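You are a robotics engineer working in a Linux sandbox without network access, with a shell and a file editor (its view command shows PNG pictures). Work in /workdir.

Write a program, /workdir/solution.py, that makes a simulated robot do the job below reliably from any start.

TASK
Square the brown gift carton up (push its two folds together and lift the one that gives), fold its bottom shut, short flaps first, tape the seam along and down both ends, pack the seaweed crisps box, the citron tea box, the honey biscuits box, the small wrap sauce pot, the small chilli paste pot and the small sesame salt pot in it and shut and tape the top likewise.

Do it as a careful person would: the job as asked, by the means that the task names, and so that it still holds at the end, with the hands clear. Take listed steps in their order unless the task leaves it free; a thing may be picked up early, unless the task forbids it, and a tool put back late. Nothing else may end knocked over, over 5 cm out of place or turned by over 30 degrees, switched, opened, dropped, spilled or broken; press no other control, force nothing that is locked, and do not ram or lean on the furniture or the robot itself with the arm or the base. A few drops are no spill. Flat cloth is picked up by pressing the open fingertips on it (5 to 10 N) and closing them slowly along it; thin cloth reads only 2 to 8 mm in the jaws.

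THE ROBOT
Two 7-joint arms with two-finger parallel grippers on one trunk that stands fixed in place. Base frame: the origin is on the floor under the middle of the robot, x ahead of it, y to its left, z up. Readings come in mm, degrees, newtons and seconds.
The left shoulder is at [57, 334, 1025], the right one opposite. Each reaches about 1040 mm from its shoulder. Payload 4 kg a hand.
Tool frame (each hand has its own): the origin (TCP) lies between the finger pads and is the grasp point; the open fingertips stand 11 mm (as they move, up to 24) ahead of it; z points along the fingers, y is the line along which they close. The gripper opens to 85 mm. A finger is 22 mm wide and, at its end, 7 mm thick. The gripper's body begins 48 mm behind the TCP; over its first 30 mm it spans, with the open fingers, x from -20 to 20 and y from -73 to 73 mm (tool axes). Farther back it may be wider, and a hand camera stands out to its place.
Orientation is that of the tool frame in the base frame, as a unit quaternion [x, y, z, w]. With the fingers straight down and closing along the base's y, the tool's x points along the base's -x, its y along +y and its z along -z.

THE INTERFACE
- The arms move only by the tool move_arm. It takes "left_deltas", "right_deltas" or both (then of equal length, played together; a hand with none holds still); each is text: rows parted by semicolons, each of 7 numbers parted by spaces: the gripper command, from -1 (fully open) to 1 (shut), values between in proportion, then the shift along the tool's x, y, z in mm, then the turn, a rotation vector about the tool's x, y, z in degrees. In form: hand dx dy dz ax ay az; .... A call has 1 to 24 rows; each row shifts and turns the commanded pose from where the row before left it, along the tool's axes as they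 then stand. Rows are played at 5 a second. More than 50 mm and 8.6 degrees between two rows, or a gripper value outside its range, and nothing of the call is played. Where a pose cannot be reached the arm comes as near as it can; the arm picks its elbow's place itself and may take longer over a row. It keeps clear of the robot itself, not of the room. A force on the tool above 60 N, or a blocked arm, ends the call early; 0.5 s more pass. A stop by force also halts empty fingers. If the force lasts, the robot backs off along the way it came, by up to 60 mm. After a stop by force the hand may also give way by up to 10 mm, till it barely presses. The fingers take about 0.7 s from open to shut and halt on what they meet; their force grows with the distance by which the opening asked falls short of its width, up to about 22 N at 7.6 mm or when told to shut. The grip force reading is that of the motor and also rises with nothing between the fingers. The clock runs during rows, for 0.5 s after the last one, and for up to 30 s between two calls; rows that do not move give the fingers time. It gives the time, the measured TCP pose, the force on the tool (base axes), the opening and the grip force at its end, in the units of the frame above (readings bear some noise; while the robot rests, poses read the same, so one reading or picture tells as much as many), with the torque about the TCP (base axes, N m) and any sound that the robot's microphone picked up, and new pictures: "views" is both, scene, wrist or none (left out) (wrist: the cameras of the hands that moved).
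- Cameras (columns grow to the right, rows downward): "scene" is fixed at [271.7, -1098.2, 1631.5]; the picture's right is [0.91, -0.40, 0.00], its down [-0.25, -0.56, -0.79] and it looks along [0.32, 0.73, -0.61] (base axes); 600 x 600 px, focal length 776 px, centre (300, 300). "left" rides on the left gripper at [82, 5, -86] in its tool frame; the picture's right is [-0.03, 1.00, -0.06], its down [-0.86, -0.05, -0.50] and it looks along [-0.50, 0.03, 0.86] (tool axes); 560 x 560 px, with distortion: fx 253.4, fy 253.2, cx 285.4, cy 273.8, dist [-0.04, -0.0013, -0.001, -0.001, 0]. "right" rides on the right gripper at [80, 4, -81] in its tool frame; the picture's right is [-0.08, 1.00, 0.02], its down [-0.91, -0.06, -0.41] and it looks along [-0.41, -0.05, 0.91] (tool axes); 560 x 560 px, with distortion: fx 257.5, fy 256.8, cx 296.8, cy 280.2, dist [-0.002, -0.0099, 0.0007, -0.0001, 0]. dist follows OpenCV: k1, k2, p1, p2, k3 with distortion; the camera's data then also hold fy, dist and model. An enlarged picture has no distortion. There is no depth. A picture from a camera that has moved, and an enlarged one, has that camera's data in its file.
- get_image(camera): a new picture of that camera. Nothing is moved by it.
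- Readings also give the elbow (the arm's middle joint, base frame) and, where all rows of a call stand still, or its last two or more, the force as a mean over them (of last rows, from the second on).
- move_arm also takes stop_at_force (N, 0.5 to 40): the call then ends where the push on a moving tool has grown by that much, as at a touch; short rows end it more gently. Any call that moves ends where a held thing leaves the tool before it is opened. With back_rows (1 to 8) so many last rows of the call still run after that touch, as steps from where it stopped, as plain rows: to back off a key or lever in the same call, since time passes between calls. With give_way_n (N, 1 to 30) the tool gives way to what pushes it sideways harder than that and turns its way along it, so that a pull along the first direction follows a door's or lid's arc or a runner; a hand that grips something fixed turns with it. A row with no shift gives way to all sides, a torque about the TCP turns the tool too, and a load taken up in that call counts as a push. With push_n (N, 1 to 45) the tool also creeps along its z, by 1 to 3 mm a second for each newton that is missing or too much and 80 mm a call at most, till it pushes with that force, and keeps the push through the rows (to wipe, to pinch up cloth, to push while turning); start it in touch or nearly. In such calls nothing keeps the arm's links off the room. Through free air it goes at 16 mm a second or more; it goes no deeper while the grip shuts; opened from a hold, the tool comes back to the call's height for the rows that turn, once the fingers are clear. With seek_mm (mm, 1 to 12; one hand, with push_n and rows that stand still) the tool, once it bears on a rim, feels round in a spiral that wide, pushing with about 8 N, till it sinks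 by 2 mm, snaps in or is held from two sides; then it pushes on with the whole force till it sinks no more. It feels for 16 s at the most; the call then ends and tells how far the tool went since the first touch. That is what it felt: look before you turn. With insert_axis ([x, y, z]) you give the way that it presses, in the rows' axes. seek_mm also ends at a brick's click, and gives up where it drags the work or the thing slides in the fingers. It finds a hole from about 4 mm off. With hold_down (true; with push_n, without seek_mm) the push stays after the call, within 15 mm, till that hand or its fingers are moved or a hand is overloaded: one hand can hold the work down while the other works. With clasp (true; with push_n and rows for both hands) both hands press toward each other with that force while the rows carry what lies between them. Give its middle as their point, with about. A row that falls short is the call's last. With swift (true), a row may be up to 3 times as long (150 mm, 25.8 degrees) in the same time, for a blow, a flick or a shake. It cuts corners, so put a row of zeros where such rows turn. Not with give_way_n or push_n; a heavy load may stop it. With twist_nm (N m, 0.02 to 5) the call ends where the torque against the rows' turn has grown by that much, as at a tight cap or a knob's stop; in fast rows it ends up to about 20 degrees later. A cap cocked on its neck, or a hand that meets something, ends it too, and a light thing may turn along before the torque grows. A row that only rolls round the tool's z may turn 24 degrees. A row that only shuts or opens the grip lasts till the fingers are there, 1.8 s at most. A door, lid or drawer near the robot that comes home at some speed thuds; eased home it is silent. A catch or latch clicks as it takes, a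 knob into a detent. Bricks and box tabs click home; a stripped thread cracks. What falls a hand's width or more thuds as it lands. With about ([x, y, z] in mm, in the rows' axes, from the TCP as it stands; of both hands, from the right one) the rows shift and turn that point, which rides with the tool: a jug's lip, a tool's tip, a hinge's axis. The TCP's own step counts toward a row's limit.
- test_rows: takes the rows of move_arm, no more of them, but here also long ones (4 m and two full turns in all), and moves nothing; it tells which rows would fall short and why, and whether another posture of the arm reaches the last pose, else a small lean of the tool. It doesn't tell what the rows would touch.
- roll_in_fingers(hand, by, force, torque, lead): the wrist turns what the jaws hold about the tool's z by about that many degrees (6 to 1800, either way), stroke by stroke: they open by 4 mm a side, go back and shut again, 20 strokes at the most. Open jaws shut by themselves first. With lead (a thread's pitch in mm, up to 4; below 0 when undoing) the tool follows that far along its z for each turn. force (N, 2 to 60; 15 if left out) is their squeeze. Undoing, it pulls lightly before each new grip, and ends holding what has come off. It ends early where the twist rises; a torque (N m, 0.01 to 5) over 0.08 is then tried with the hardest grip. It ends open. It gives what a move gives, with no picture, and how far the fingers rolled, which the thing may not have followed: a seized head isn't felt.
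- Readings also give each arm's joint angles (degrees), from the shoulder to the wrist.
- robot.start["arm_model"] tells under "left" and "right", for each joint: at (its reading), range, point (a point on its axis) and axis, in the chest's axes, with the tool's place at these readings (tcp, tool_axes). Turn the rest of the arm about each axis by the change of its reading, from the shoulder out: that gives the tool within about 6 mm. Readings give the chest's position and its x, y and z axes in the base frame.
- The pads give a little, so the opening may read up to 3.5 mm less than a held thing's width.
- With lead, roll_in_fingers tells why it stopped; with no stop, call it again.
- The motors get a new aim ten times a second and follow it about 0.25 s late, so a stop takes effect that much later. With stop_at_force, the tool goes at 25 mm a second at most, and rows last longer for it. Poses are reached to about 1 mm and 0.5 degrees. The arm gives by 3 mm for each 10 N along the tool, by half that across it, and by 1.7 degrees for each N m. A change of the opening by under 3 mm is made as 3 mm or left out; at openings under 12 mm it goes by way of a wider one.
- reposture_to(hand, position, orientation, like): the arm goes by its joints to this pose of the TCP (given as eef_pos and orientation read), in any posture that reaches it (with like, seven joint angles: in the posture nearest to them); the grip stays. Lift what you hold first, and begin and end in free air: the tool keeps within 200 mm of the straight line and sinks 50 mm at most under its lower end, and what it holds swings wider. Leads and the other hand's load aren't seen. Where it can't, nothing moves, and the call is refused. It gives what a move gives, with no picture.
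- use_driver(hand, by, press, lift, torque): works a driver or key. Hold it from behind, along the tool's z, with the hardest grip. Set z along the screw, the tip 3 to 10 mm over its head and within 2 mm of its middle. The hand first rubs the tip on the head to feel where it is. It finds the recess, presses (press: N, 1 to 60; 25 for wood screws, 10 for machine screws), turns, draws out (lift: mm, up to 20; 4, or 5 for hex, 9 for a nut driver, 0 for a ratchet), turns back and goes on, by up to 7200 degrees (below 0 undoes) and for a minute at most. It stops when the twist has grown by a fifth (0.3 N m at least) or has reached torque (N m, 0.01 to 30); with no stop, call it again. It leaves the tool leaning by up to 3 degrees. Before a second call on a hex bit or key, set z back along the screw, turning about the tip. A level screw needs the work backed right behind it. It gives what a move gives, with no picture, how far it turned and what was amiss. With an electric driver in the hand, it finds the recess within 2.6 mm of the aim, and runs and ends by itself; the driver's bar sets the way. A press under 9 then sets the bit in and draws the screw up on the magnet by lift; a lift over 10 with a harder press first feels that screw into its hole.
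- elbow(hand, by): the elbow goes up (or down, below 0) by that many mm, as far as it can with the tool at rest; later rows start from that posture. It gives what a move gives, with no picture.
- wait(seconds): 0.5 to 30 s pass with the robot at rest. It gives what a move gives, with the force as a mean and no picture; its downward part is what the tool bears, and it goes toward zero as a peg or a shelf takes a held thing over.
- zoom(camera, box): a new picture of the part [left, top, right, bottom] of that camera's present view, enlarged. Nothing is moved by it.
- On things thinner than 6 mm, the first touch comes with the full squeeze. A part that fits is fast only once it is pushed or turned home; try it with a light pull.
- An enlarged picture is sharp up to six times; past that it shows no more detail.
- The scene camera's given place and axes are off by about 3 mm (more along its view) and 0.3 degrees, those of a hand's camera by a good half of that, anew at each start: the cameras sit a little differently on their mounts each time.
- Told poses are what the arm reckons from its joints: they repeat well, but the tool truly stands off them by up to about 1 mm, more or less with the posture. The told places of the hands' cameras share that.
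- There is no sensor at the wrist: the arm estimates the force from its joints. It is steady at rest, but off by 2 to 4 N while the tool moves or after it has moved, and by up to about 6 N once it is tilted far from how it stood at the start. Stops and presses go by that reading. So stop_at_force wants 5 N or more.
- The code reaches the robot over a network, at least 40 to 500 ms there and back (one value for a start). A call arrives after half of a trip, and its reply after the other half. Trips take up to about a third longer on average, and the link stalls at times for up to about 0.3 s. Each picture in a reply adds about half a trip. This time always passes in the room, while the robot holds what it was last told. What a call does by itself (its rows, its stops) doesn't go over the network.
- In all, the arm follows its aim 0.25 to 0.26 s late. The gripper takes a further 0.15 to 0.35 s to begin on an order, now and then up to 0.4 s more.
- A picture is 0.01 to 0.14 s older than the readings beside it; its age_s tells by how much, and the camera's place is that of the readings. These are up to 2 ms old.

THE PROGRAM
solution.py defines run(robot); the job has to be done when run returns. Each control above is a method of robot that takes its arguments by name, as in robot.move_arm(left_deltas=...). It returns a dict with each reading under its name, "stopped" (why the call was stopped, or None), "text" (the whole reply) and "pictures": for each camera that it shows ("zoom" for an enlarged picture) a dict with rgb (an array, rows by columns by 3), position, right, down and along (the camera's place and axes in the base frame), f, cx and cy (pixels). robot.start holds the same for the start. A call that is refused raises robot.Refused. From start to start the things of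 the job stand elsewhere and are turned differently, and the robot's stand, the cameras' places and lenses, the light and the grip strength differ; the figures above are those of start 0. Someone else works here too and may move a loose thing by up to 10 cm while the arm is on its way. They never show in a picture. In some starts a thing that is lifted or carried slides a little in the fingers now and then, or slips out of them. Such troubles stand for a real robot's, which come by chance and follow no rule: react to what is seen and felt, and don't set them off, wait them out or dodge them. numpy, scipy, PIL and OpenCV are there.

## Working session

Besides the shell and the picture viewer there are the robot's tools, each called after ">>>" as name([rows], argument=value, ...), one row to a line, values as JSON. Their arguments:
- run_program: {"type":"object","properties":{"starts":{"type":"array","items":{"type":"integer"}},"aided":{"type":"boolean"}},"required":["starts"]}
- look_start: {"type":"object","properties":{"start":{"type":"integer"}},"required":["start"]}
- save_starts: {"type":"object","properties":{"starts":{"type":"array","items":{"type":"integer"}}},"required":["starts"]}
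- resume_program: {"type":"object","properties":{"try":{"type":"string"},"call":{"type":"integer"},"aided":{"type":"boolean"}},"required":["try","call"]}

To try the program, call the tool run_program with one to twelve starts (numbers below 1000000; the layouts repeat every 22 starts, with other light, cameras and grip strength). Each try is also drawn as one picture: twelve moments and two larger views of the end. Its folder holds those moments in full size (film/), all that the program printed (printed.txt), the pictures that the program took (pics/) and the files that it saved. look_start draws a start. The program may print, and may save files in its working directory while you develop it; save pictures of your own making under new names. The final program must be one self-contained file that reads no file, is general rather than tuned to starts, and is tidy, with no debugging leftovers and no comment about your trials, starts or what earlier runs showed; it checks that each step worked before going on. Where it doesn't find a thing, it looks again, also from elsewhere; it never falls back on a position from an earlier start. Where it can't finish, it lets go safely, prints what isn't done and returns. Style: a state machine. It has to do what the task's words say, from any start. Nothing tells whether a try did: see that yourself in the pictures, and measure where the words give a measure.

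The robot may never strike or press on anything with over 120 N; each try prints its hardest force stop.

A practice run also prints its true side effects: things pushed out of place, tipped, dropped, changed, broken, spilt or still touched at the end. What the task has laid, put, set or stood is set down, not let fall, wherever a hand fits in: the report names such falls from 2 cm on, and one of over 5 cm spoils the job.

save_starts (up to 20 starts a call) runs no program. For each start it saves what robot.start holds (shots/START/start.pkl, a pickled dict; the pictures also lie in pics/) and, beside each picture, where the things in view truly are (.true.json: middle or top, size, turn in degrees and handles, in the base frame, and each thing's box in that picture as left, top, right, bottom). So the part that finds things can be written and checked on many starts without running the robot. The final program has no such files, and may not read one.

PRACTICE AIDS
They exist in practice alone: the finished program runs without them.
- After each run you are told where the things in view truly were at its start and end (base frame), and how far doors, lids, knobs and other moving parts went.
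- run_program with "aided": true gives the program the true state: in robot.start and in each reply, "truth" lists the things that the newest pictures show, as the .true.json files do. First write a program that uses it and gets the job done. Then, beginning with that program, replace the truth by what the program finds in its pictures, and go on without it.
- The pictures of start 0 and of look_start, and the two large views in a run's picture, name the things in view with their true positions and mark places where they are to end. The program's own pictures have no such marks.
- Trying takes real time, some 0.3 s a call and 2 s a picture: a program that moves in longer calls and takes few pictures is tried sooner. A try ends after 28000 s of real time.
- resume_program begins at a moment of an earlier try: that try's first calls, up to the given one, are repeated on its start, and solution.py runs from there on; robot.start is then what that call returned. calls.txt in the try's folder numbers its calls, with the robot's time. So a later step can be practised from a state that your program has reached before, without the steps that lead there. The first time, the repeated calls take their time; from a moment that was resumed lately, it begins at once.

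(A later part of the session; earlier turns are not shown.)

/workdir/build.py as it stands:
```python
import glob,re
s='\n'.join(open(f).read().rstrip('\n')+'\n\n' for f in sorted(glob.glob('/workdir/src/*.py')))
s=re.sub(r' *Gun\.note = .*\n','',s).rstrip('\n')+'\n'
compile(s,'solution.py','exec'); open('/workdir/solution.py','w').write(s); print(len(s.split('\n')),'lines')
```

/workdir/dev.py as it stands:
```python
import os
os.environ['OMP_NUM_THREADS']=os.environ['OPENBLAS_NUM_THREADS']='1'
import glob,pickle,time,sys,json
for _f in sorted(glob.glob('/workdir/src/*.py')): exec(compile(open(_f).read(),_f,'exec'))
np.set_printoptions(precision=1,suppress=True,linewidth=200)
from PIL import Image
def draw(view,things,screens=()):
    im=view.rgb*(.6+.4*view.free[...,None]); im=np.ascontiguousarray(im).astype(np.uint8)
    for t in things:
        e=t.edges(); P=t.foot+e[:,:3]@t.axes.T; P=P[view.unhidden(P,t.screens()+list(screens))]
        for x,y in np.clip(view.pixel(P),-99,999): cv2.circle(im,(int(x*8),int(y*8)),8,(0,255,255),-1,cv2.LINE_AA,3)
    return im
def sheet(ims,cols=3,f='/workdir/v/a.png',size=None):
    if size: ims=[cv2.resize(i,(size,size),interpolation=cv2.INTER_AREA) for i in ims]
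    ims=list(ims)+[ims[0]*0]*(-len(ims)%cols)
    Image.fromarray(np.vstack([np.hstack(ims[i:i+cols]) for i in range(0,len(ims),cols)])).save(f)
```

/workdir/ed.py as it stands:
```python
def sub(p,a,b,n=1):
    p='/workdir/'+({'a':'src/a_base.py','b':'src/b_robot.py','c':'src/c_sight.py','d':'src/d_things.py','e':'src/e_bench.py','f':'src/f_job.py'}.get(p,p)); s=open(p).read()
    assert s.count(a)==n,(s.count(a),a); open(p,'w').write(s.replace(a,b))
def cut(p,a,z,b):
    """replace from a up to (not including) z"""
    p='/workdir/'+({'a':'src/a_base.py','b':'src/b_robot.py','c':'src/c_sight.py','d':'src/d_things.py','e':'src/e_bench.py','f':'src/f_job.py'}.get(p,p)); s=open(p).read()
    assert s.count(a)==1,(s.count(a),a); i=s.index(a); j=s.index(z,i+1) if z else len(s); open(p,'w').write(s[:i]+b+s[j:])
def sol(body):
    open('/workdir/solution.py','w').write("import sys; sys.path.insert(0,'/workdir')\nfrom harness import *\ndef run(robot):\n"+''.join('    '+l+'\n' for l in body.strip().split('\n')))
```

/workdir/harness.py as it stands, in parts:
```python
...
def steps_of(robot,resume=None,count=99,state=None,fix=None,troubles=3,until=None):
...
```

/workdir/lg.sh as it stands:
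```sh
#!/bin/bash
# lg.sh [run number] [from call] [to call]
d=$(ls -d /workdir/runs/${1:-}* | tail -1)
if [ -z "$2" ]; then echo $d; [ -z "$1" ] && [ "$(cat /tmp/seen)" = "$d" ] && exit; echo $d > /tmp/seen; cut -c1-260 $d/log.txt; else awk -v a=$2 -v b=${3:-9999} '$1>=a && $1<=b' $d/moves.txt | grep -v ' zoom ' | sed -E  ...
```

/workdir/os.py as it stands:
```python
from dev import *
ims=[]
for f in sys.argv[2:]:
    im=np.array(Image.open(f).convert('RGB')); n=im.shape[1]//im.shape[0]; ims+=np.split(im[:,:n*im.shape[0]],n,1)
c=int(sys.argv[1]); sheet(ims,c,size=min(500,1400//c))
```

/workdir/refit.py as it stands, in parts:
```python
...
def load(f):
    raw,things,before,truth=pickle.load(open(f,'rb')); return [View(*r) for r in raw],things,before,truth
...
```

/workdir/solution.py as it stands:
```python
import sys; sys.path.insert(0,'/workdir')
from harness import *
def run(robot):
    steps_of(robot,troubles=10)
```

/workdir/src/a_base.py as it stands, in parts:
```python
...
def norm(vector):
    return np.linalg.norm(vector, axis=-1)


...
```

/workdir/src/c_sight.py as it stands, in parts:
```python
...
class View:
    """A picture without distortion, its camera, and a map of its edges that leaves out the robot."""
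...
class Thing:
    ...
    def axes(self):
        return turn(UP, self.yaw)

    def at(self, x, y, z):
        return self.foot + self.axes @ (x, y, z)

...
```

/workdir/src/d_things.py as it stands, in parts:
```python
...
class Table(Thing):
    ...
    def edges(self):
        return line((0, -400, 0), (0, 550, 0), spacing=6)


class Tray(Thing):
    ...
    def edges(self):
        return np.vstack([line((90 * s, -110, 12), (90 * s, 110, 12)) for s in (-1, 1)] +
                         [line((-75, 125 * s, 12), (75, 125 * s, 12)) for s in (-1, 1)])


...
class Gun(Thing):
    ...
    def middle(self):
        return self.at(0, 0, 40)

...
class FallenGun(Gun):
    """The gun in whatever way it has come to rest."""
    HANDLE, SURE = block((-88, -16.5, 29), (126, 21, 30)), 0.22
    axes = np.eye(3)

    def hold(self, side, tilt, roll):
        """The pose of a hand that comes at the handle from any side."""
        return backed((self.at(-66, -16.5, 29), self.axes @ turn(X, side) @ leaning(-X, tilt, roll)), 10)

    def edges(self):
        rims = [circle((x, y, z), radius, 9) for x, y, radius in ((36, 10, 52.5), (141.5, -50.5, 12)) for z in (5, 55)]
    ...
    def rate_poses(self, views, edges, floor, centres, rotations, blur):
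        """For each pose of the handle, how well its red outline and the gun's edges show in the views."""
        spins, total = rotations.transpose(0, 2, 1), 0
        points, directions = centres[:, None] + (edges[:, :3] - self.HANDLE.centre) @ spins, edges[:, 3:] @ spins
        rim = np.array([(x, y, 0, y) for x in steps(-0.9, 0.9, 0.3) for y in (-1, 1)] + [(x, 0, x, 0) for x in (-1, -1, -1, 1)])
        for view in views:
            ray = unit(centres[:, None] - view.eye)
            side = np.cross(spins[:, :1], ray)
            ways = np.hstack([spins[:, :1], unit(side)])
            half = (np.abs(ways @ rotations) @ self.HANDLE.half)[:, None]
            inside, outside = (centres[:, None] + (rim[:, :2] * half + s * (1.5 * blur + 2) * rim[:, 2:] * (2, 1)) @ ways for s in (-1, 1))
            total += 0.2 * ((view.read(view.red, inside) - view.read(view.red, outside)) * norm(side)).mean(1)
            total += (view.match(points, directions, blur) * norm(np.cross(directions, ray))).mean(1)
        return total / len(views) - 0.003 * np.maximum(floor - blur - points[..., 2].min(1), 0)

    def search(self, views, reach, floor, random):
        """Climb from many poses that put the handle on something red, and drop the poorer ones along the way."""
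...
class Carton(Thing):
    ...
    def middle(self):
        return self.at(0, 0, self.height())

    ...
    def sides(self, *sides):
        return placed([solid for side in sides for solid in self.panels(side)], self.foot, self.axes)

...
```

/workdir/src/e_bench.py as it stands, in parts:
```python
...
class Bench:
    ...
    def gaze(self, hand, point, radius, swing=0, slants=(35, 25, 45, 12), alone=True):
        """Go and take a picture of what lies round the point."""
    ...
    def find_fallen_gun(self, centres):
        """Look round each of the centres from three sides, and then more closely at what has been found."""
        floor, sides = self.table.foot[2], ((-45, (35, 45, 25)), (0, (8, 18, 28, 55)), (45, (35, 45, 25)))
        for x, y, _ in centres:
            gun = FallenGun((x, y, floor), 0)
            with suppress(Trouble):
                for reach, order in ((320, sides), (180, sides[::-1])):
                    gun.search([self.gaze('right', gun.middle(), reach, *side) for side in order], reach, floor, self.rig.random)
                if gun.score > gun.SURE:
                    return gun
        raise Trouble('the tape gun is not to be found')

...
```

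```bash
cd /workdir && cat > fs.py <<'EOF'
# re-run the fallen-gun search on saved views
from dev import *
for f in sys.argv[1:]:
    raws,things,before,truth=pickle.load(open(f,'rb'))
    try: g0,(reach,floor)=before
    except Exception as e: continue
    views=[View(*r) for r in raws[:3]]
    g=FallenGun(g0.foot,0); g.axes=g0.axes; g.search(views,reach,floor,np.random.default_rng(1))
    T=truth.get('red tape gun'); o=things[0]
    print(f[5:-11],'%.2f (was %.2f)'%(g.score,o.score),g.at(-94,-16.5,29),Rotation.from_matrix(g.axes).as_euler('ZYX',degrees=True),'moved %.0f'%norm(g.at(-94,-16.5,29)-o.at(-94,-16.5,29)),T and (T['handles'][0],T['yaw'],T.get('tilt')),flush=True)
EOF
./py - <<'EOF'
from ed import *
sub('d',"""        return total / len(views) - 0.003 * np.maximum(floor - blur - points[..., 2].min(1), 0)""",
"""        return total / len(views) - 0.003 * np.maximum(floor - blur - points[:, edges[:, 0] > -45, 2].min(1), 0)""")
sub('d','''"""For each pose of the handle, how well its red outline and the gun's edges show in the views."""''',
'''"""For each pose of the handle, how well its red outline and the gun's edges show in the views.

        Only the handle may dip below the table's top, over an edge.
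        """''')
EOF
time ./py fs.py runs/075_start96/v_{197,204,212,219}_search.pkl; grep -l " 462 search 0.17" runs/*/log.txt
```

```text
075_start96/v_197 0.15 (was 0.13) [ 633.8 -735.7  739. ] [ 86.8 -34.3 -91. ] moved 43 ([635.0, -735.0, 738.0], 87.0, 90)
075_start96/v_204 0.23 (was 0.19) [ 637.  -737.4  749.9] [ 86.4 -29.7 -94.7] moved 13 ([635.0, -735.0, 738.0], 87.0, 90)
075_start96/v_212 0.16 (was 0.17) [ 669.8 -714.2  760.9] [ 7.6 -6.3 66.1] moved 10 ([635.0, -735.0, 738.0], 87.0, 90)
075_start96/v_219 0.24 (was 0.19) [ 637.4 -738.9  750.8] [ 86.7 -32.  -93.4] moved 13 ([635.0, -735.0, 738.0], 87.0, 90)
runs/067_start3/log.txt
real	0m30.202s
user	0m29.196s
sys	0m1.131s
```

```bash
cd /workdir && cat > t1.py <<'EOF'
from dev import *
ims=[]
for f in sys.argv[1:]:
    raws,things,before,truth=pickle.load(open(f,'rb'))
    g0,(reach,floor)=before
    views=[View(*r) for r in raws[:3]]
    for fl in (floor,floor-15):
        g=FallenGun(g0.foot,0); g.axes=g0.axes; g.search(views,reach,fl,np.random.default_rng(1))
        E=g.edges(); P=g.foot+E[:,:3]@g.axes.T
        print('%.2f'%g.score,g.at(-94,-16.5,29),Rotation.from_matrix(g.axes).as_euler('ZYX',degrees=True),floor,P[E[:,0]>-45,2].min(),truth.get('red tape gun'))
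    ims+=[draw(v,[g]) for v in views]
sheet(ims,3,size=450)
EOF
./py t1.py runs/075_start96/v_204_search.pkl runs/067_start3/v_478_search.pkl
```

```text
0.23 [ 637.  -737.4  749.9] [ 86.4 -29.7 -94.7] 733.9475980463492 737.2175956203687 {'name': 'red tape gun', 'centre': [640.0, -648.0, 777.0], 'size': [307.0, 125.0, 58.0], 'yaw': 87.0, 'tilt': 90, 'foot_top_z': [639.0, 915.0], 'handles': [[635.0, -735.0, 738.0]]}
0.23 [ 637.2 -737.9  749.1] [ 86.2 -31.9 -94.7] 733.9475980463492 741.2755279798696 {'name': 'red tape gun', 'centre': [640.0, -648.0, 777.0], 'size': [307.0, 125.0, 58.0], 'yaw': 87.0, 'tilt': 90, 'foot_top_z': [639.0, 915.0], 'handles': [[635.0, -735.0, 738.0]]}
0.19 [ 612.7 -420.2  765.2] [105.1 -19.2 -89.1] 731.2195439931047 730.1515419609024 None
0.18 [ 612.4 -420.4  765.7] [104.7 -19.  -88.8] 731.2195439931047 729.9509371177323 None
```

View /workdir/v/a.png

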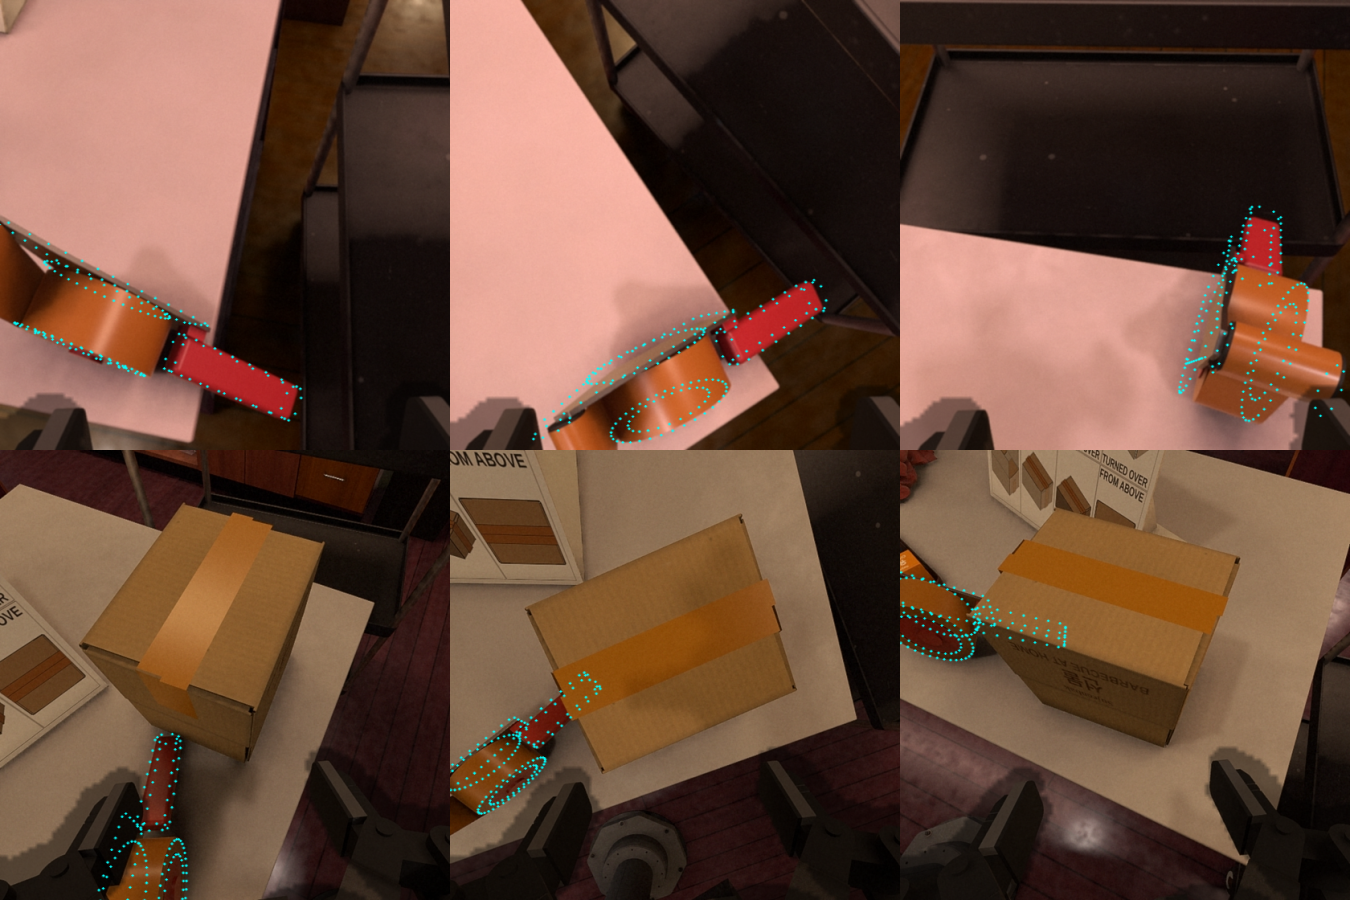

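```bash
cd /workdir && ./py - <<'EOF'
from ed import *
cut('e',"""                for reach, order in ((320, sides), (180, sides[::-1])):""","""                if gun.score > gun.SURE:""",
"""                for reach, order in ((320, sides), (180, sides[::-1]), (180, sides)):
                    gun.search([self.gaze('right', gun.middle(), reach, *side) for side in order], reach, floor, self.rig.random)
                    if reach < 320 and not 0.8 < gun.score / gun.SURE < 1.4:
                        break
""")
sub('d',"(126, 21, 30)), 0.22","(126, 21, 30)), 0.19")
sol("steps_of(robot,('075_start96',189),troubles=4,until='count_goods')")
EOF
```

```text
(no output)
```

>>> resume_program(try="075_start96", call=189, aided=true)

```text
start 96: the program ran to its end; ended at 1094 s after 206 calls; force stops 0; side effects: none; picture: runs/076_start96/film.png
truly, at the start (base frame, mm): brown gift carton middle [687.0, -163.0, 737.0], turned -72.0 degrees; seaweed crisps box middle [600.0, 79.0, 757.0], turned -58.0 degrees; brown gift carton inside top [649.0, -175.0, 819.0], turned -72.0 degrees; citron tea box middle [760.0, 137.0, 757.0], turned 104.0 degrees; honey biscuits box middle [676.0, 100.0, 757.0], turned -23.0 degrees; small wrap sauce pot middle [716.0, 214.0, 757.0], turned -25.0 degrees; small chilli paste pot middle [566.0, 147.0, 757.0], turned 158.0 degrees; small sesame salt pot middle [649.0, 175.0, 757.0], turned 66.0 degrees; brown gift carton left bottom flap middle [601.0, -164.0, 744.0], turned to 0.0 degrees (shut 90.0, open 0.0); brown gift carton front bottom flap middle [605.0, -189.0, 737.0], turned to 0.0 degrees (shut 90.0, open 0.0); goods tray middle [672.0, 141.0, 741.0], turned 113.0 degrees; brown gift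 carton left wall middle [679.0, -139.0, 744.0], turned to 2.0 degrees (shut 90.0, open 0.0); brown gift carton back bottom flap middle [654.0, -341.0, 747.0], turned to 0.0 degrees (shut 90.0, open 0.0)
truly, at the end (base frame, mm): brown gift carton middle [743.0, -207.0, 783.0], turned -91.0 degrees; seaweed crisps box middle [600.0, 79.0, 757.0], turned -58.0 degrees; brown gift carton inside top [661.0, -206.0, 743.0], turned -91.0 degrees; citron tea box middle [760.0, 137.0, 757.0], turned 104.0 degrees; honey biscuits box middle [676.0, 100.0, 757.0], turned -23.0 degrees; small wrap sauce pot middle [716.0, 214.0, 757.0], turned -25.0 degrees; small chilli paste pot middle [566.0, 147.0, 757.0], turned 158.0 degrees; small sesame salt pot middle [649.0, 175.0, 757.0], turned 66.0 degrees; brown gift carton left top flap middle [662.0, -102.0, 865.0], turned to 0.0 degrees (shut 90.0, open 0.0); brown gift carton right top flap middle [660.0, -315.0, 865.0], turned to 1.3 degrees (shut 90.0, open 0.0); brown gift carton back top flap middle [579.0, -210.0, 869.0], turned to 0.7 degrees (shut 90.0, open 0.0); brown gift carton left wall middle [662.0, -102.0, 783.0], turned to 88.1 degrees (shut 90.0, open 0.0); brown gift carton right wall middle [660.0, -315.0, 783.0], turned to 88.1 degrees (shut 90.0, open 0.0); brown gift carton back wall middle [579.0, -210.0, 783.0], turned to 91.9 degrees (shut 90.0, open 0.0); brown gift carton front top flap middle [742.0, -207.0, 869.0], turned to 0.2 degrees (shut 90.0, open 0.0); brown gift carton left bottom flap middle [663.0, -142.0, 741.0], turned to 89.9 degrees (shut 90.0, open 0.0)
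truly, parts that move: brown gift carton left bottom flap turns from 90 (shut) to 0 (open) degrees: 0 at the start, 0 to 91.6 on the way, 89.9 at the end; brown gift carton front bottom flap turns from 90 (shut) to 0 (open) degrees: 0 at the start, 0 to 90.3 on the way, 90.2 at the end; brown gift carton left wall turns from 90 (shut) to 0 (open) degrees: 2 at the start, 2 to 135 on the way, 88.1 at the end; brown gift carton back bottom flap turns from 90 (shut) to 0 (open) degrees: 0 at the start, 0 to 90.3 on the way, 90.2 at the end; brown gift carton back wall turns from 90 (shut) to 0 (open) degrees: 178 at the start, 45 to 178 on the way, 91.9 at the end; brown gift carton back top flap turns from 90 (shut) to 0 (open) degrees: 0 at the start, -0.4 to 3.1 on the way, 0.7 at the end; brown gift carton left top flap turns from 90 (shut) to 0 (open) degrees: 0 at the start, 0 to 0 on the way, 0 at the end; brown gift carton front top flap turns from 90 (shut) to 0 (open) degrees: 0 at the start, -1.2 to 1.2 on the way, 0.2 at the end
```

```bash
cd /workdir && ./lg.sh
```

```text
/workdir/runs/076_start96
189 FETCH_GUN t=493 real=554
   197 search 0.29 [690.6 -723.9 755.9] [125.7 -4.4 177.3] ([[691.0, -725.0, 753.0]], 126.0, 174)
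   205 search 0.32 [691. -727.8 758.9] [125.8 -0.9 176.] ([[691.0, -725.0, 753.0]], 126.0, 174)
   plan (180, 0, -10, 180)
211 LAY_GUN_DOWN t=574 real=638
218 FETCH_GUN t=603 real=677
   228 search 0.40 [644.4 -503.3 769.2] [-43.8 -20.2 -95.8] ([[645.0, -501.0, 767.0]], -43.0, 90)
   235 search 0.42 [641.7 -502.4 770.1] [-42.8 -19.8 -92.7] ([[645.0, -501.0, 767.0]], -43.0, 90)
   plan (90, 0, 35, 180)
242 LAY_GUN_DOWN t=678 real=755
249 FETCH_GUN t=702 real=786
   257 search 0.56 [643.3 -526.2 764.3] [1.2 -0.1 -0.9] ([[645.0, -523.0, 764.0]], 1.0, 0)
   264 search 0.56 [643.6 -526.1 764.9] [1.1 0.3 -0.6] ([[645.0, -523.0, 764.0]], 1.0, 0)
   266 locate tape gun [738.1 -508.2 733.9] 0.9 s=0.63 err [0.1 -4.2 -1.1] -0
266 INSPECT t=757 real=846
   270 locate carton [668. -198. 733.9] -91.0 s=0.37 l=90 r=90 n=49 f=53 c=88 err [1.5 -2. -2.1] bb=52.4 fb=52.3 lb=88.6 rb=88.6 lw=88.2 rw=88.2
270 PRESS_FLAPS t=765 real=854
   REFUSED reposture_to left it found no way there; nothing moved
   REFUSED reposture_to left it found no way there; nothing moved
   REFUSED reposture_to left it found no way there; nothing moved
279 TAKE_GUN t=790 real=877
   283 confirm tape gun [736. -503.2 733.9] 0.9 s=0.56 err [-2. 0.8 -1.1] -0
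288 TAPE t=815 real=912
   291 grip [0.9 2.6 -1.8 0. 0.6 -0.1] s=0.63 true [1.1 1. 28.4] 0.6
   296 tape:465 heard: rip, rip
   299 lead:457 heard: rip
   301 tape:480 heard: rip, rip, rip
   304 tape:483 heard: rip
   308 tape:486 heard: rip, rip
   318 press:461 heard: rip
   322 tape:503 heard: rip, rip
   329 lead:457 heard: snap
329 STOW_GUN t=929 real=1122
   REFUSED reposture_to right it found no way there; nothing moved
   REFUSED reposture_to right it found no way there; nothing moved
337 INSPECT t=956 real=1162
   344 locate carton [664.5 -206.2 733.9] -90.9 s=0.39 l=90 r=90 n=90 f=90 c=88 err [0.5 -2.2 -2.1] bb=90.3 fb=90.3 lb=90 rb=90 lw=88.1 rw=88.1
344 CHECK_TAPE t=970 real=1177
348 ROLL_OVER t=980 real=1186
   357 confirm carton [664.3 -207. 733.9] -90.5 s=0.26 l=90 r=90 n=90 f=90 c=88 err [0.3 -3. -2.1] bb=90.3 fb=90.3 lb=90 rb=90 lw=88.1 rw=88.1
363 INSPECT t=1025 real=1232
   369 locate carton [669.6 -208.5 733.9] -89.7 s=0.45 r=3 n=3 c=92 bb=90.2 fb=90.2 lb=90 lw=88.1
369 ROLL_OVER t=1038 real=1245
   377 confirm carton [666.2 -205.8 733.9] -85.2 s=0.17 r=3 n=3 c=92 err [-0.8 1.2 -1.6] fb=90.2 lb=90 lw=88.1 rw=88.1
383 INSPECT t=1079 real=1287
   390 locate carton [662.2 -210.3 733.9] -91.1 s=0.37 n=2 c=92 err [1.2 -1.8 -2.1] lb=89.9 lw=88.1 rw=88.1
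390 COUNT_GOODS t=1093 real=1302
```

```bash
cd /workdir && ./lg.sh 075_start96 168 183; for r in 064 065 069 073 075; do grep -H "^FAILED" runs/${r}_*/log.txt | sed 's/runs\///; s/\/log.txt//; s/Trouble//' | cut -c1-170; done
```

```text
168 move grasp_gun:422 r p[704.8 -515.9 769.] lag[0.3 1. 0.5] F[1.3 1. -0.9] w50.0/0.3 
169 move grasp_gun:423 r p[705. -516.1 768.9] lag[0.5 0.8 0.4] F[-0.5 -0.1 -1.8] w28.8/0.0 
170 move grasp_gun:424 r p[713.2 -516.7 765.3] lag[0.7 0.6 3.8] F[-0.7 -0.2 2.9] w29.2/0.5 
171 move grasp_gun:425 r p[713.8 -517.5 765.7] lag[1.3 -0.2 4.2] F[-1.3 -0.9 5.8] w22.0/31.7 
172 move take_gun:445 r p[712.9 -516.6 832.4] lag[0.4 0.7 0.9] F[-0.3 0.1 -5.9] w22.0/31.7 
173 repo tape:452 r p[688.3 -530.5 965.9] lag F[0.7 -0.6 -3.8] w22.0/31.4 
174 repo tape:452 r p[663. -543.6 974.1] lag F[-1. -0.6 -4.9] w22.0/32.1 
176 move lead:457 r p[660.5 -512.8 946.5] lag[0.5 0.3 0.4] F[-0.1 -1. -4.5] w22.0/31.8 
177 move lead:457 r p[660.7 -492.7 946.3] lag[0.6 0.4 0.2] F[-0.7 -1.4 -5.1] w22.0/31.7 
178 move press:461 r p[660.5 -486.7 946.5] lag[0.3 -1.1 0.4] F[-1.3 -3.8 -6.1] w22.0/32.0 
179 move press:461 r p[660.3 -485.8 947.] lag[0.1 -5.6 0.9] F[-1.1 -8.5 -4.6] w22.0/31.8 heard: rip 
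180 move tape:465 r p[659.6 -485.1 990.8] lag[-0.6 -4.9 0.7] F[-0.8 -5.9 -5.9] w22.0/31.7 heard: rip 
181 move lead:457 r p[660.5 -451.2 1072.6] lag[0. -0.2 0.9] F[0. -1.2 -0.9] w0.0/25.1 heard: snap stopped in row 14 (right hand): the held thing left the tool; the commanded pose is now the measured one
182 move recover:723 l p[667.2 -91.1 1041.9] lag[0.4 -0.4 -5.5] F[-0.5 -1. 3.4] w85.0/0.0 
183 move put_down:701 r p[660.6 -451.3 1072.3] lag[0.1 -0.1 -0.3] F[-0.7 -1.2 -0.7] w10.0/0.0 
064_start27:FAILED 285 ('the carton is not where it was') roll_over:247 carry:286 g:51 confirm:124
064_start27:FAILED 300 ('the carton is not where it was') roll_over:247 carry:286 g:51 confirm:124
064_start27:FAILED 315 ('the carton is not where it was') roll_over:247 carry:286 g:51 confirm:124
064_start34:FAILED 67 ('a pose was out of reach') square_up:214 reach:62 approach:293 travel:340 go:193 move:170 heed:180
064_start34:FAILED 112 ('the carton is not where it was') roll_over:247 carry:286 g:51 confirm:124
064_start34:FAILED 192 ('the tape gun has turned too far in the fingers') tape:443 sg:108 seen_grip:97
064_start34:FAILED 538 ('the right hand has lost what it held') tape:442 reach:62 approach:293 travel:334 heed:184
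064_start34:FAILED 553 ('stopped in row 12 (right hand): the arm was blocked; the commanded pose is now the measured one') fetch_gun:521 shift:196 go:193 move:170 heed:18
065_start47:FAILED 376 ('the box is not properly between the fingers') pack:625 pick_up:644 take:173
065_start51:FAILED 357 ('the right hand met something on its way') pack:625 pick_up:643 creep:213
065_start51:FAILED 463 ('the tape gun is not where it was') take_gun:434 grasp_gun:411 g:51 confirm:130
065_start51:FAILED 519 ('the right hand has lost what it held') stow_gun:502 reach:63 approach:304 travel:348 heed:190
065_start51:FAILED 527 ('the right hand has no room or reach for its work') fetch_gun:524 plan:53
065_start51:FAILED 531 ('the right hand has no room or reach for its work') fetch_gun:524 plan:53
065_start51:FAILED 535 ('the right hand has no room or reach for its work') fetch_gun:524 plan:53
065_start51:FAILED 539 ('the right hand has no room or reach for its work') fetch_gun:524 plan:53
065_start51:FAILED 543 ('the right hand has no room or reach for its work') fetch_gun:524 plan:53
065_start57:FAILED 146 ('the tape gun is not where it was') take_gun:434 grasp_gun:411 g:51 confirm:130
065_start59:FAILED 253 ('the right hand met something on its way') pack:625 pick_up:643 creep:213
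065_start59:FAILED 442 ('the right hand has lost what it held') tape:442 reach:63 approach:304 travel:348 heed:190
065_start59:FAILED 459 ('the tape gun is not to be found') fetch_gun:512 g:51 locate:115
065_start59:FAILED 473 ('the tape gun is not to be found') fetch_gun:512 g:51 locate:115
065_start59:FAILED 487 ('the tape gun is not to be found') fetch_gun:512 g:51 locate:115
065_start59:FAILED 501 ('the tape gun is not to be found') fetch_gun:512 g:51 locate:115
065_start59:FAILED 515 ('the tape gun is not to be found') fetch_gun:512 g:51 locate:115
065_start65:FAILED 281 ('the pot is not properly between the fingers') pack:625 pick_up:644 take:173
069_start66:FAILED 286 ('the pot is not where it was') pack:636 pick_up:653 g:51 confirm:130
069_start67:FAILED 460 ('the tape gun has turned too far in the fingers') tape:441 sg:120 seen_grip:97
069_start67:FAILED 519 ('the tape gun has turned too far in the fingers') tape:441 sg:120 seen_grip:97
069_start67:FAILED 577 ('the tape gun has turned too far in the fingers') tape:441 sg:120 seen_grip:97
069_start67:FAILED 635 ('the tape gun has turned too far in the fingers') tape:441 sg:120 seen_grip:97
069_start73:FAILED 87 ('the left hand has no room or reach for its work') square_up:211 plan:67 plan:53
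069_start73:FAILED 94 ('the left hand has no room or reach for its work') square_up:211 plan:67 plan:53
069_start73:FAILED 101 ('the left hand has no room or reach for its work') square_up:211 plan:67 plan:53
069_start73:FAILED 108 ('the left hand has no room or reach for its work') square_up:211 plan:67 plan:53
069_start73:FAILED 115 ('the left hand has no room or reach for its work') square_up:211 plan:67 plan:53
069_start76:FAILED 330 ('the box is not where it was') pack:636 pick_up:653 g:51 confirm:130
069_start77:FAILED 277 ('the right hand has lost what it held') tape:440 reach:63 approach:305 travel:349 heed:190
069_start77:FAILED 918 ('the box is not where it was') pack:636 pick_up:653 g:51 confirm:130
069_start77:FAILED 970 ('the carton is not where it was') pack:639 g:51 confirm:130
069_start77:FAILED 1004 ('the carton is not where it was') pack:639 g:51 confirm:130
073_start104:FAILED 146 ('the tape gun is not where it was') take_gun:444 grasp_gun:421 g:51 confirm:130
073_start86:FAILED 272 ('the pot is not where it was') pack:649 pick_up:666 g:51 confirm:130
073_start87:FAILED 337 ('the right hand met something on its way') pack:649 pick_up:667 creep:213
073_start87:FAILED 533 ('the left hand has no room or reach for its work') tape:496 plan:67 plan:53
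073_start89:FAILED 393 ('the box is not properly between the fingers') pack:649 pick_up:668 take:191
073_start91:FAILED 152 ('the right hand has lost what it held') tape:452 reach:63 approach:305 travel:349 heed:190
073_start91:FAILED 229 ('the right hand has lost what it held') take_gun:445 shift:202 go:199 move:176 heed:190
073_start91:FAILED 525 ('the box is not properly between the fingers') pack:649 pick_up:668 take:191
075_start84:FAILED 254 ('the left hand met something on its way') pack:651 pick_up:669 creep:213
075_start90:FAILED 280 ('the pot is not where it was') pack:651 pick_up:668 g:51 confirm:130
075_start96:FAILED 181 ('the right hand has lost what it held') tape:468 lead:457 go:199 move:176 heed:190
075_start96:FAILED 252 ('the tape gun is not to be found') fetch_gun:524 find_fallen_gun:150
```

```bash
cd /workdir && python3 build.py && cp solution.py sol_v12a.py && grep -n "note\|harness\|pickle\|open(" solution.py
```

```text
2041 lines
1966:        """Set down whatever is still held, and note where anything was lost."""
```

>>> run_program(starts=[110,111,112,113,114,115,116,117,118,119,120], aided=false)

```text
start 110: the program ran to its end; ended at 777 s after 259 calls; force stops 0; side effects: none; picture: runs/077_start110/film.png
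truly, at the start (base frame, mm): brown gift carton middle [706.0, -230.0, 738.0], turned -92.0 degrees; seaweed crisps box middle [714.0, 94.0, 758.0], turned -153.0 degrees; brown gift carton inside top [667.0, -229.0, 820.0], turned -92.0 degrees; citron tea box middle [692.0, 20.0, 758.0], turned 162.0 degrees; honey biscuits box middle [742.0, 186.0, 758.0], turned 159.0 degrees; small wrap sauce pot middle [634.0, 134.0, 758.0], turned 110.0 degrees; small chilli paste pot middle [665.0, 199.0, 758.0], turned 37.0 degrees; small sesame salt pot middle [613.0, 52.0, 758.0], turned 158.0 degrees; brown gift carton left bottom flap middle [625.0, -202.0, 745.0], turned to 0.0 degrees (shut 90.0, open 0.0); brown gift carton front bottom flap middle [620.0, -227.0, 738.0], turned to 0.0 degrees (shut 90.0, open 0.0); goods tray middle [682.0, 112.0, 742.0], turned 169.0 degrees; brown gift carton back bottom flap middle [614.0, -387.0, 748.0], turned to 0.0 degrees (shut 90.0, open 0.0); brown gift carton right bottom flap middle [617.0, -412.0, 741.0], turned to -0.0 degrees (shut 90.0, open 0.0); brown gift carton left wall middle [707.0, -205.0, 745.0], turned to 2.0 degrees (shut 90.0, open 0.0); brown gift carton back wall middle [701.0, -390.0, 748.0], turned to 178.0 degrees (shut 90.0, open 0.0); brown gift carton right wall middle [700.0, -415.0, 741.0], turned to 2.0 degrees (shut 90.0, open 0.0)
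truly, at the end (base frame, mm): brown gift carton middle [733.0, -157.0, 738.0], turned -87.0 degrees; seaweed crisps box middle [714.0, 94.0, 758.0], turned -153.0 degrees; brown gift carton inside top [694.0, -159.0, 820.0], turned -87.0 degrees; citron tea box middle [692.0, 20.0, 758.0], turned 162.0 degrees; honey biscuits box middle [742.0, 186.0, 758.0], turned 159.0 degrees; small wrap sauce pot middle [634.0, 134.0, 758.0], turned 110.0 degrees; small chilli paste pot middle [665.0, 199.0, 758.0], turned 37.0 degrees; small sesame salt pot middle [613.0, 52.0, 758.0], turned 158.0 degrees; brown gift carton back bottom flap middle [652.0, -260.0, 866.0], turned to 1.6 degrees (shut 90.0, open 0.0); brown gift carton left bottom flap middle [648.0, -105.0, 804.0], turned to 0.0 degrees (shut 90.0, open 0.0); brown gift carton back wall middle [739.0, -256.0, 867.0], turned to 128.3 degrees (shut 90.0, open 0.0); brown gift carton front bottom flap middle [647.0, -162.0, 738.0], turned to 0.0 degrees (shut 90.0, open 0.0); brown gift carton right bottom flap middle [659.0, -317.0, 802.0], turned to 0.4 degrees (shut 90.0, open 0.0); brown gift carton left wall middle [731.0, -100.0, 804.0], turned to 51.7 degrees (shut 90.0, open 0.0); brown gift carton right wall middle [742.0, -313.0, 802.0], turned to 51.7 degrees (shut 90.0, open 0.0); brown gift carton back top flap middle [825.0, -252.0, 867.0], turned to 0.0 degrees (shut 90.0, open 0.0)
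truly, parts that move: brown gift carton left bottom flap turns from 90 (shut) to 0 (open) degrees: 0 at the start, 0 to 0 on the way, 0 at the end; brown gift carton front bottom flap turns from 90 (shut) to 0 (open) degrees: 0 at the start, 0 to 0 on the way, 0 at the end; brown gift carton back bottom flap turns from 90 (shut) to 0 (open) degrees: 0 at the start, 0 to 1.6 on the way, 1.6 at the end; brown gift carton right bottom flap turns from 90 (shut) to 0 (open) degrees: -0 at the start, -0 to 0.4 on the way, 0.4 at the end; brown gift carton left wall turns from 90 (shut) to 0 (open) degrees: 2 at the start, 2 to 87.5 on the way, 51.7 at the end; brown gift carton back wall turns from 90 (shut) to 0 (open) degrees: 178 at the start, 45 to 178 on the way, 128.3 at the end; brown gift carton right wall turns from 90 (shut) to 0 (open) degrees: 2 at the start, 2 to 135 on the way, 51.7 at the end; brown gift carton right top flap turns from 90 (shut) to 0 (open) degrees: -0 at the start, -0 to -0 on the way, -0 at the end
Trouble in roll_over: the carton is not where it was
Trouble in inspect: the carton is not to be found
Trouble in inspect: the carton is not to be found
Trouble in inspect: the carton is not to be found
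Trouble in inspect: the carton is not to be found
Trouble in inspect: the carton is not to be found
Trouble in inspect: the carton is not to be found
Trouble in inspect: the carton is not to be found
Trouble in inspect: the carton is not to be found
Trouble in inspect: the carton is not to be found
Not done: shutting and taping its bottom; packing 6 of the six goods; shutting and taping its top.

start 111: the program ran to its end; ended at 1249 s after 535 calls; force stops 0; side effects: none; picture: runs/077_start111/film.png
truly, at the start (base frame, mm): brown gift carton middle [568.0, -277.0, 736.0], turned -86.0 degrees; seaweed crisps box middle [611.0, -18.0, 756.0], turned 73.0 degrees; brown gift carton inside top [528.0, -280.0, 818.0], turned -86.0 degrees; citron tea box middle [684.0, -15.0, 756.0], turned -86.0 degrees; honey biscuits box middle [761.0, -20.0, 756.0], turned 72.0 degrees; small wrap sauce pot middle [761.0, -110.0, 756.0], turned 91.0 degrees; small chilli paste pot middle [693.0, -95.0, 756.0], turned -102.0 degrees; small sesame salt pot middle [612.0, -99.0, 756.0], turned 130.0 degrees; brown gift carton back bottom flap middle [492.0, -443.0, 745.0], turned to 0.0 degrees (shut 90.0, open 0.0); brown gift carton back wall middle [578.0, -437.0, 745.0], turned to 178.0 degrees (shut 90.0, open 0.0); brown gift carton front bottom flap middle [482.0, -283.0, 736.0], turned to 0.0 degrees (shut 90.0, open 0.0); brown gift carton left bottom flap middle [484.0, -258.0, 743.0], turned to 0.0 degrees (shut 90.0, open 0.0); brown gift carton back top flap middle [665.0, -431.0, 745.0], turned to 0.0 degrees (shut 90.0, open 0.0); brown gift carton left wall middle [566.0, -252.0, 743.0], turned to 2.0 degrees (shut 90.0, open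 0.0); brown gift carton front top flap middle [654.0, -272.0, 736.0], turned to 0.0 degrees (shut 90.0, open 0.0); brown gift carton left top flap middle [649.0, -247.0, 743.0], turned to 0.0 degrees (shut 90.0, open 0.0)
truly, at the end (base frame, mm): brown gift carton middle [673.0, -340.0, 782.0], turned -92.0 degrees; seaweed crisps box middle [590.0, -280.0, 795.0], turned -3.0 degrees; brown gift carton inside top [591.0, -337.0, 742.0], turned -92.0 degrees; citron tea box middle [586.0, -400.0, 795.0], turned 177.0 degrees; honey biscuits box middle [589.0, -339.0, 792.0], turned 178.0 degrees; small wrap sauce pot middle [590.0, -340.0, 756.0], turned -82.0 degrees; small chilli paste pot middle [591.0, -399.0, 759.0], turned 93.0 degrees; small sesame salt pot middle [593.0, -280.0, 759.0], turned 164.0 degrees; brown gift carton right top flap middle [587.0, -406.0, 823.0], turned to 90.0 degrees (shut 90.0, open 0.0); brown gift carton back top flap middle [550.0, -341.0, 827.0], turned to 90.1 degrees (shut 90.0, open 0.0); brown gift carton right wall middle [587.0, -447.0, 782.0], turned to 88.0 degrees (shut 90.0, open 0.0); brown gift carton back wall middle [509.0, -340.0, 782.0], turned to 92.0 degrees (shut 90.0, open 0.0); brown gift carton front top flap middle [632.0, -339.0, 827.0], turned to 90.3 degrees (shut 90.0, open 0.0); red tape gun middle [606.0, -635.0, 763.0], turned -37.0 degrees; brown gift carton left top flap middle [595.0, -274.0, 823.0], turned to 90.0 degrees (shut 90.0, open 0.0); brown gift carton front bottom flap middle [632.0, -339.0, 736.0], turned to 90.0 degrees (shut 90.0, open 0.0)
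truly, parts that move: brown gift carton back bottom flap turns from 90 (shut) to 0 (open) degrees: 0 at the start, 0 to 90.3 on the way, 90 at the end; brown gift carton back wall turns from 90 (shut) to 0 (open) degrees: 178 at the start, 45 to 178 on the way, 92 at the end; brown gift carton front bottom flap turns from 90 (shut) to 0 (open) degrees: 0 at the start, -0.2 to 90.3 on the way, 90 at the end; brown gift carton left bottom flap turns from 90 (shut) to 0 (open) degrees: 0 at the start, 0 to 92.6 on the way, 89.7 at the end; brown gift carton back top flap turns from 90 (shut) to 0 (open) degrees: 0 at the start, -0.4 to 90.3 on the way, 90.1 at the end; brown gift carton left wall turns from 90 (shut) to 0 (open) degrees: 2 at the start, 2 to 91.3 on the way, 88 at the end; brown gift carton front top flap turns from 90 (shut) to 0 (open) degrees: 0 at the start, -0.9 to 90.3 on the way, 90.3 at the end; brown gift carton left top flap turns from 90 (shut) to 0 (open) degrees: 0 at the start, 0 to 93 on the way, 90 at the end
The carton is packed, shut and taped.

start 112: the program ran to its end; ended at 1462 s after 574 calls; force stops 0; side effects: none; picture: runs/077_start112/film.png
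truly, at the start (base frame, mm): brown gift carton middle [669.0, -205.0, 748.0], turned -92.0 degrees; seaweed crisps box middle [694.0, 50.0, 768.0], turned 136.0 degrees; brown gift carton inside top [629.0, -204.0, 830.0], turned -92.0 degrees; citron tea box middle [765.0, 76.0, 768.0], turned -46.0 degrees; honey biscuits box middle [617.0, 16.0, 768.0], turned 133.0 degrees; small wrap sauce pot middle [651.0, 115.0, 768.0], turned 30.0 degrees; small chilli paste pot middle [725.0, 161.0, 768.0], turned 15.0 degrees; small sesame salt pot middle [579.0, 106.0, 768.0], turned 179.0 degrees; brown gift carton left bottom flap middle [588.0, -177.0, 755.0], turned to 0.0 degrees (shut 90.0, open 0.0); brown gift carton front bottom flap middle [583.0, -202.0, 748.0], turned to 0.0 degrees (shut 90.0, open 0.0); brown gift carton left wall middle [670.0, -180.0, 755.0], turned to 2.0 degrees (shut 90.0, open 0.0); brown gift carton back bottom flap middle [576.0, -361.0, 757.0], turned to 0.0 degrees (shut 90.0, open 0.0); goods tray middle [680.0, 85.0, 752.0], turned 115.0 degrees; brown gift carton right bottom flap middle [579.0, -387.0, 751.0], turned to -0.0 degrees (shut 90.0, open 0.0); brown gift carton left top flap middle [752.0, -183.0, 755.0], turned to 0.0 degrees (shut 90.0, open 0.0); brown gift carton back wall middle [662.0, -365.0, 757.0], turned to 178.0 degrees (shut 90.0, open 0.0)
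truly, at the end (base frame, mm): brown gift carton middle [736.0, -267.0, 794.0], turned -93.0 degrees; seaweed crisps box middle [658.0, -208.0, 807.0], turned 177.0 degrees; brown gift carton inside top [654.0, -262.0, 754.0], turned -93.0 degrees; citron tea box middle [653.0, -326.0, 807.0], turned 177.0 degrees; honey biscuits box middle [655.0, -267.0, 804.0], turned -3.0 degrees; small wrap sauce pot middle [658.0, -207.0, 771.0], turned 31.0 degrees; small chilli paste pot middle [653.0, -328.0, 771.0], turned 39.0 degrees; small sesame salt pot middle [657.0, -265.0, 768.0], turned -98.0 degrees; brown gift carton right top flap middle [649.0, -331.0, 835.0], turned to 90.0 degrees (shut 90.0, open 0.0); brown gift carton right wall middle [648.0, -372.0, 794.0], turned to 88.0 degrees (shut 90.0, open 0.0); brown gift carton back top flap middle [613.0, -266.0, 839.0], turned to 90.3 degrees (shut 90.0, open 0.0); brown gift carton back wall middle [572.0, -263.0, 794.0], turned to 92.0 degrees (shut 90.0, open 0.0); red tape gun middle [720.0, -572.0, 775.0], turned 6.0 degrees; brown gift carton front top flap middle [695.0, -264.0, 839.0], turned to 90.3 degrees (shut 90.0, open 0.0)
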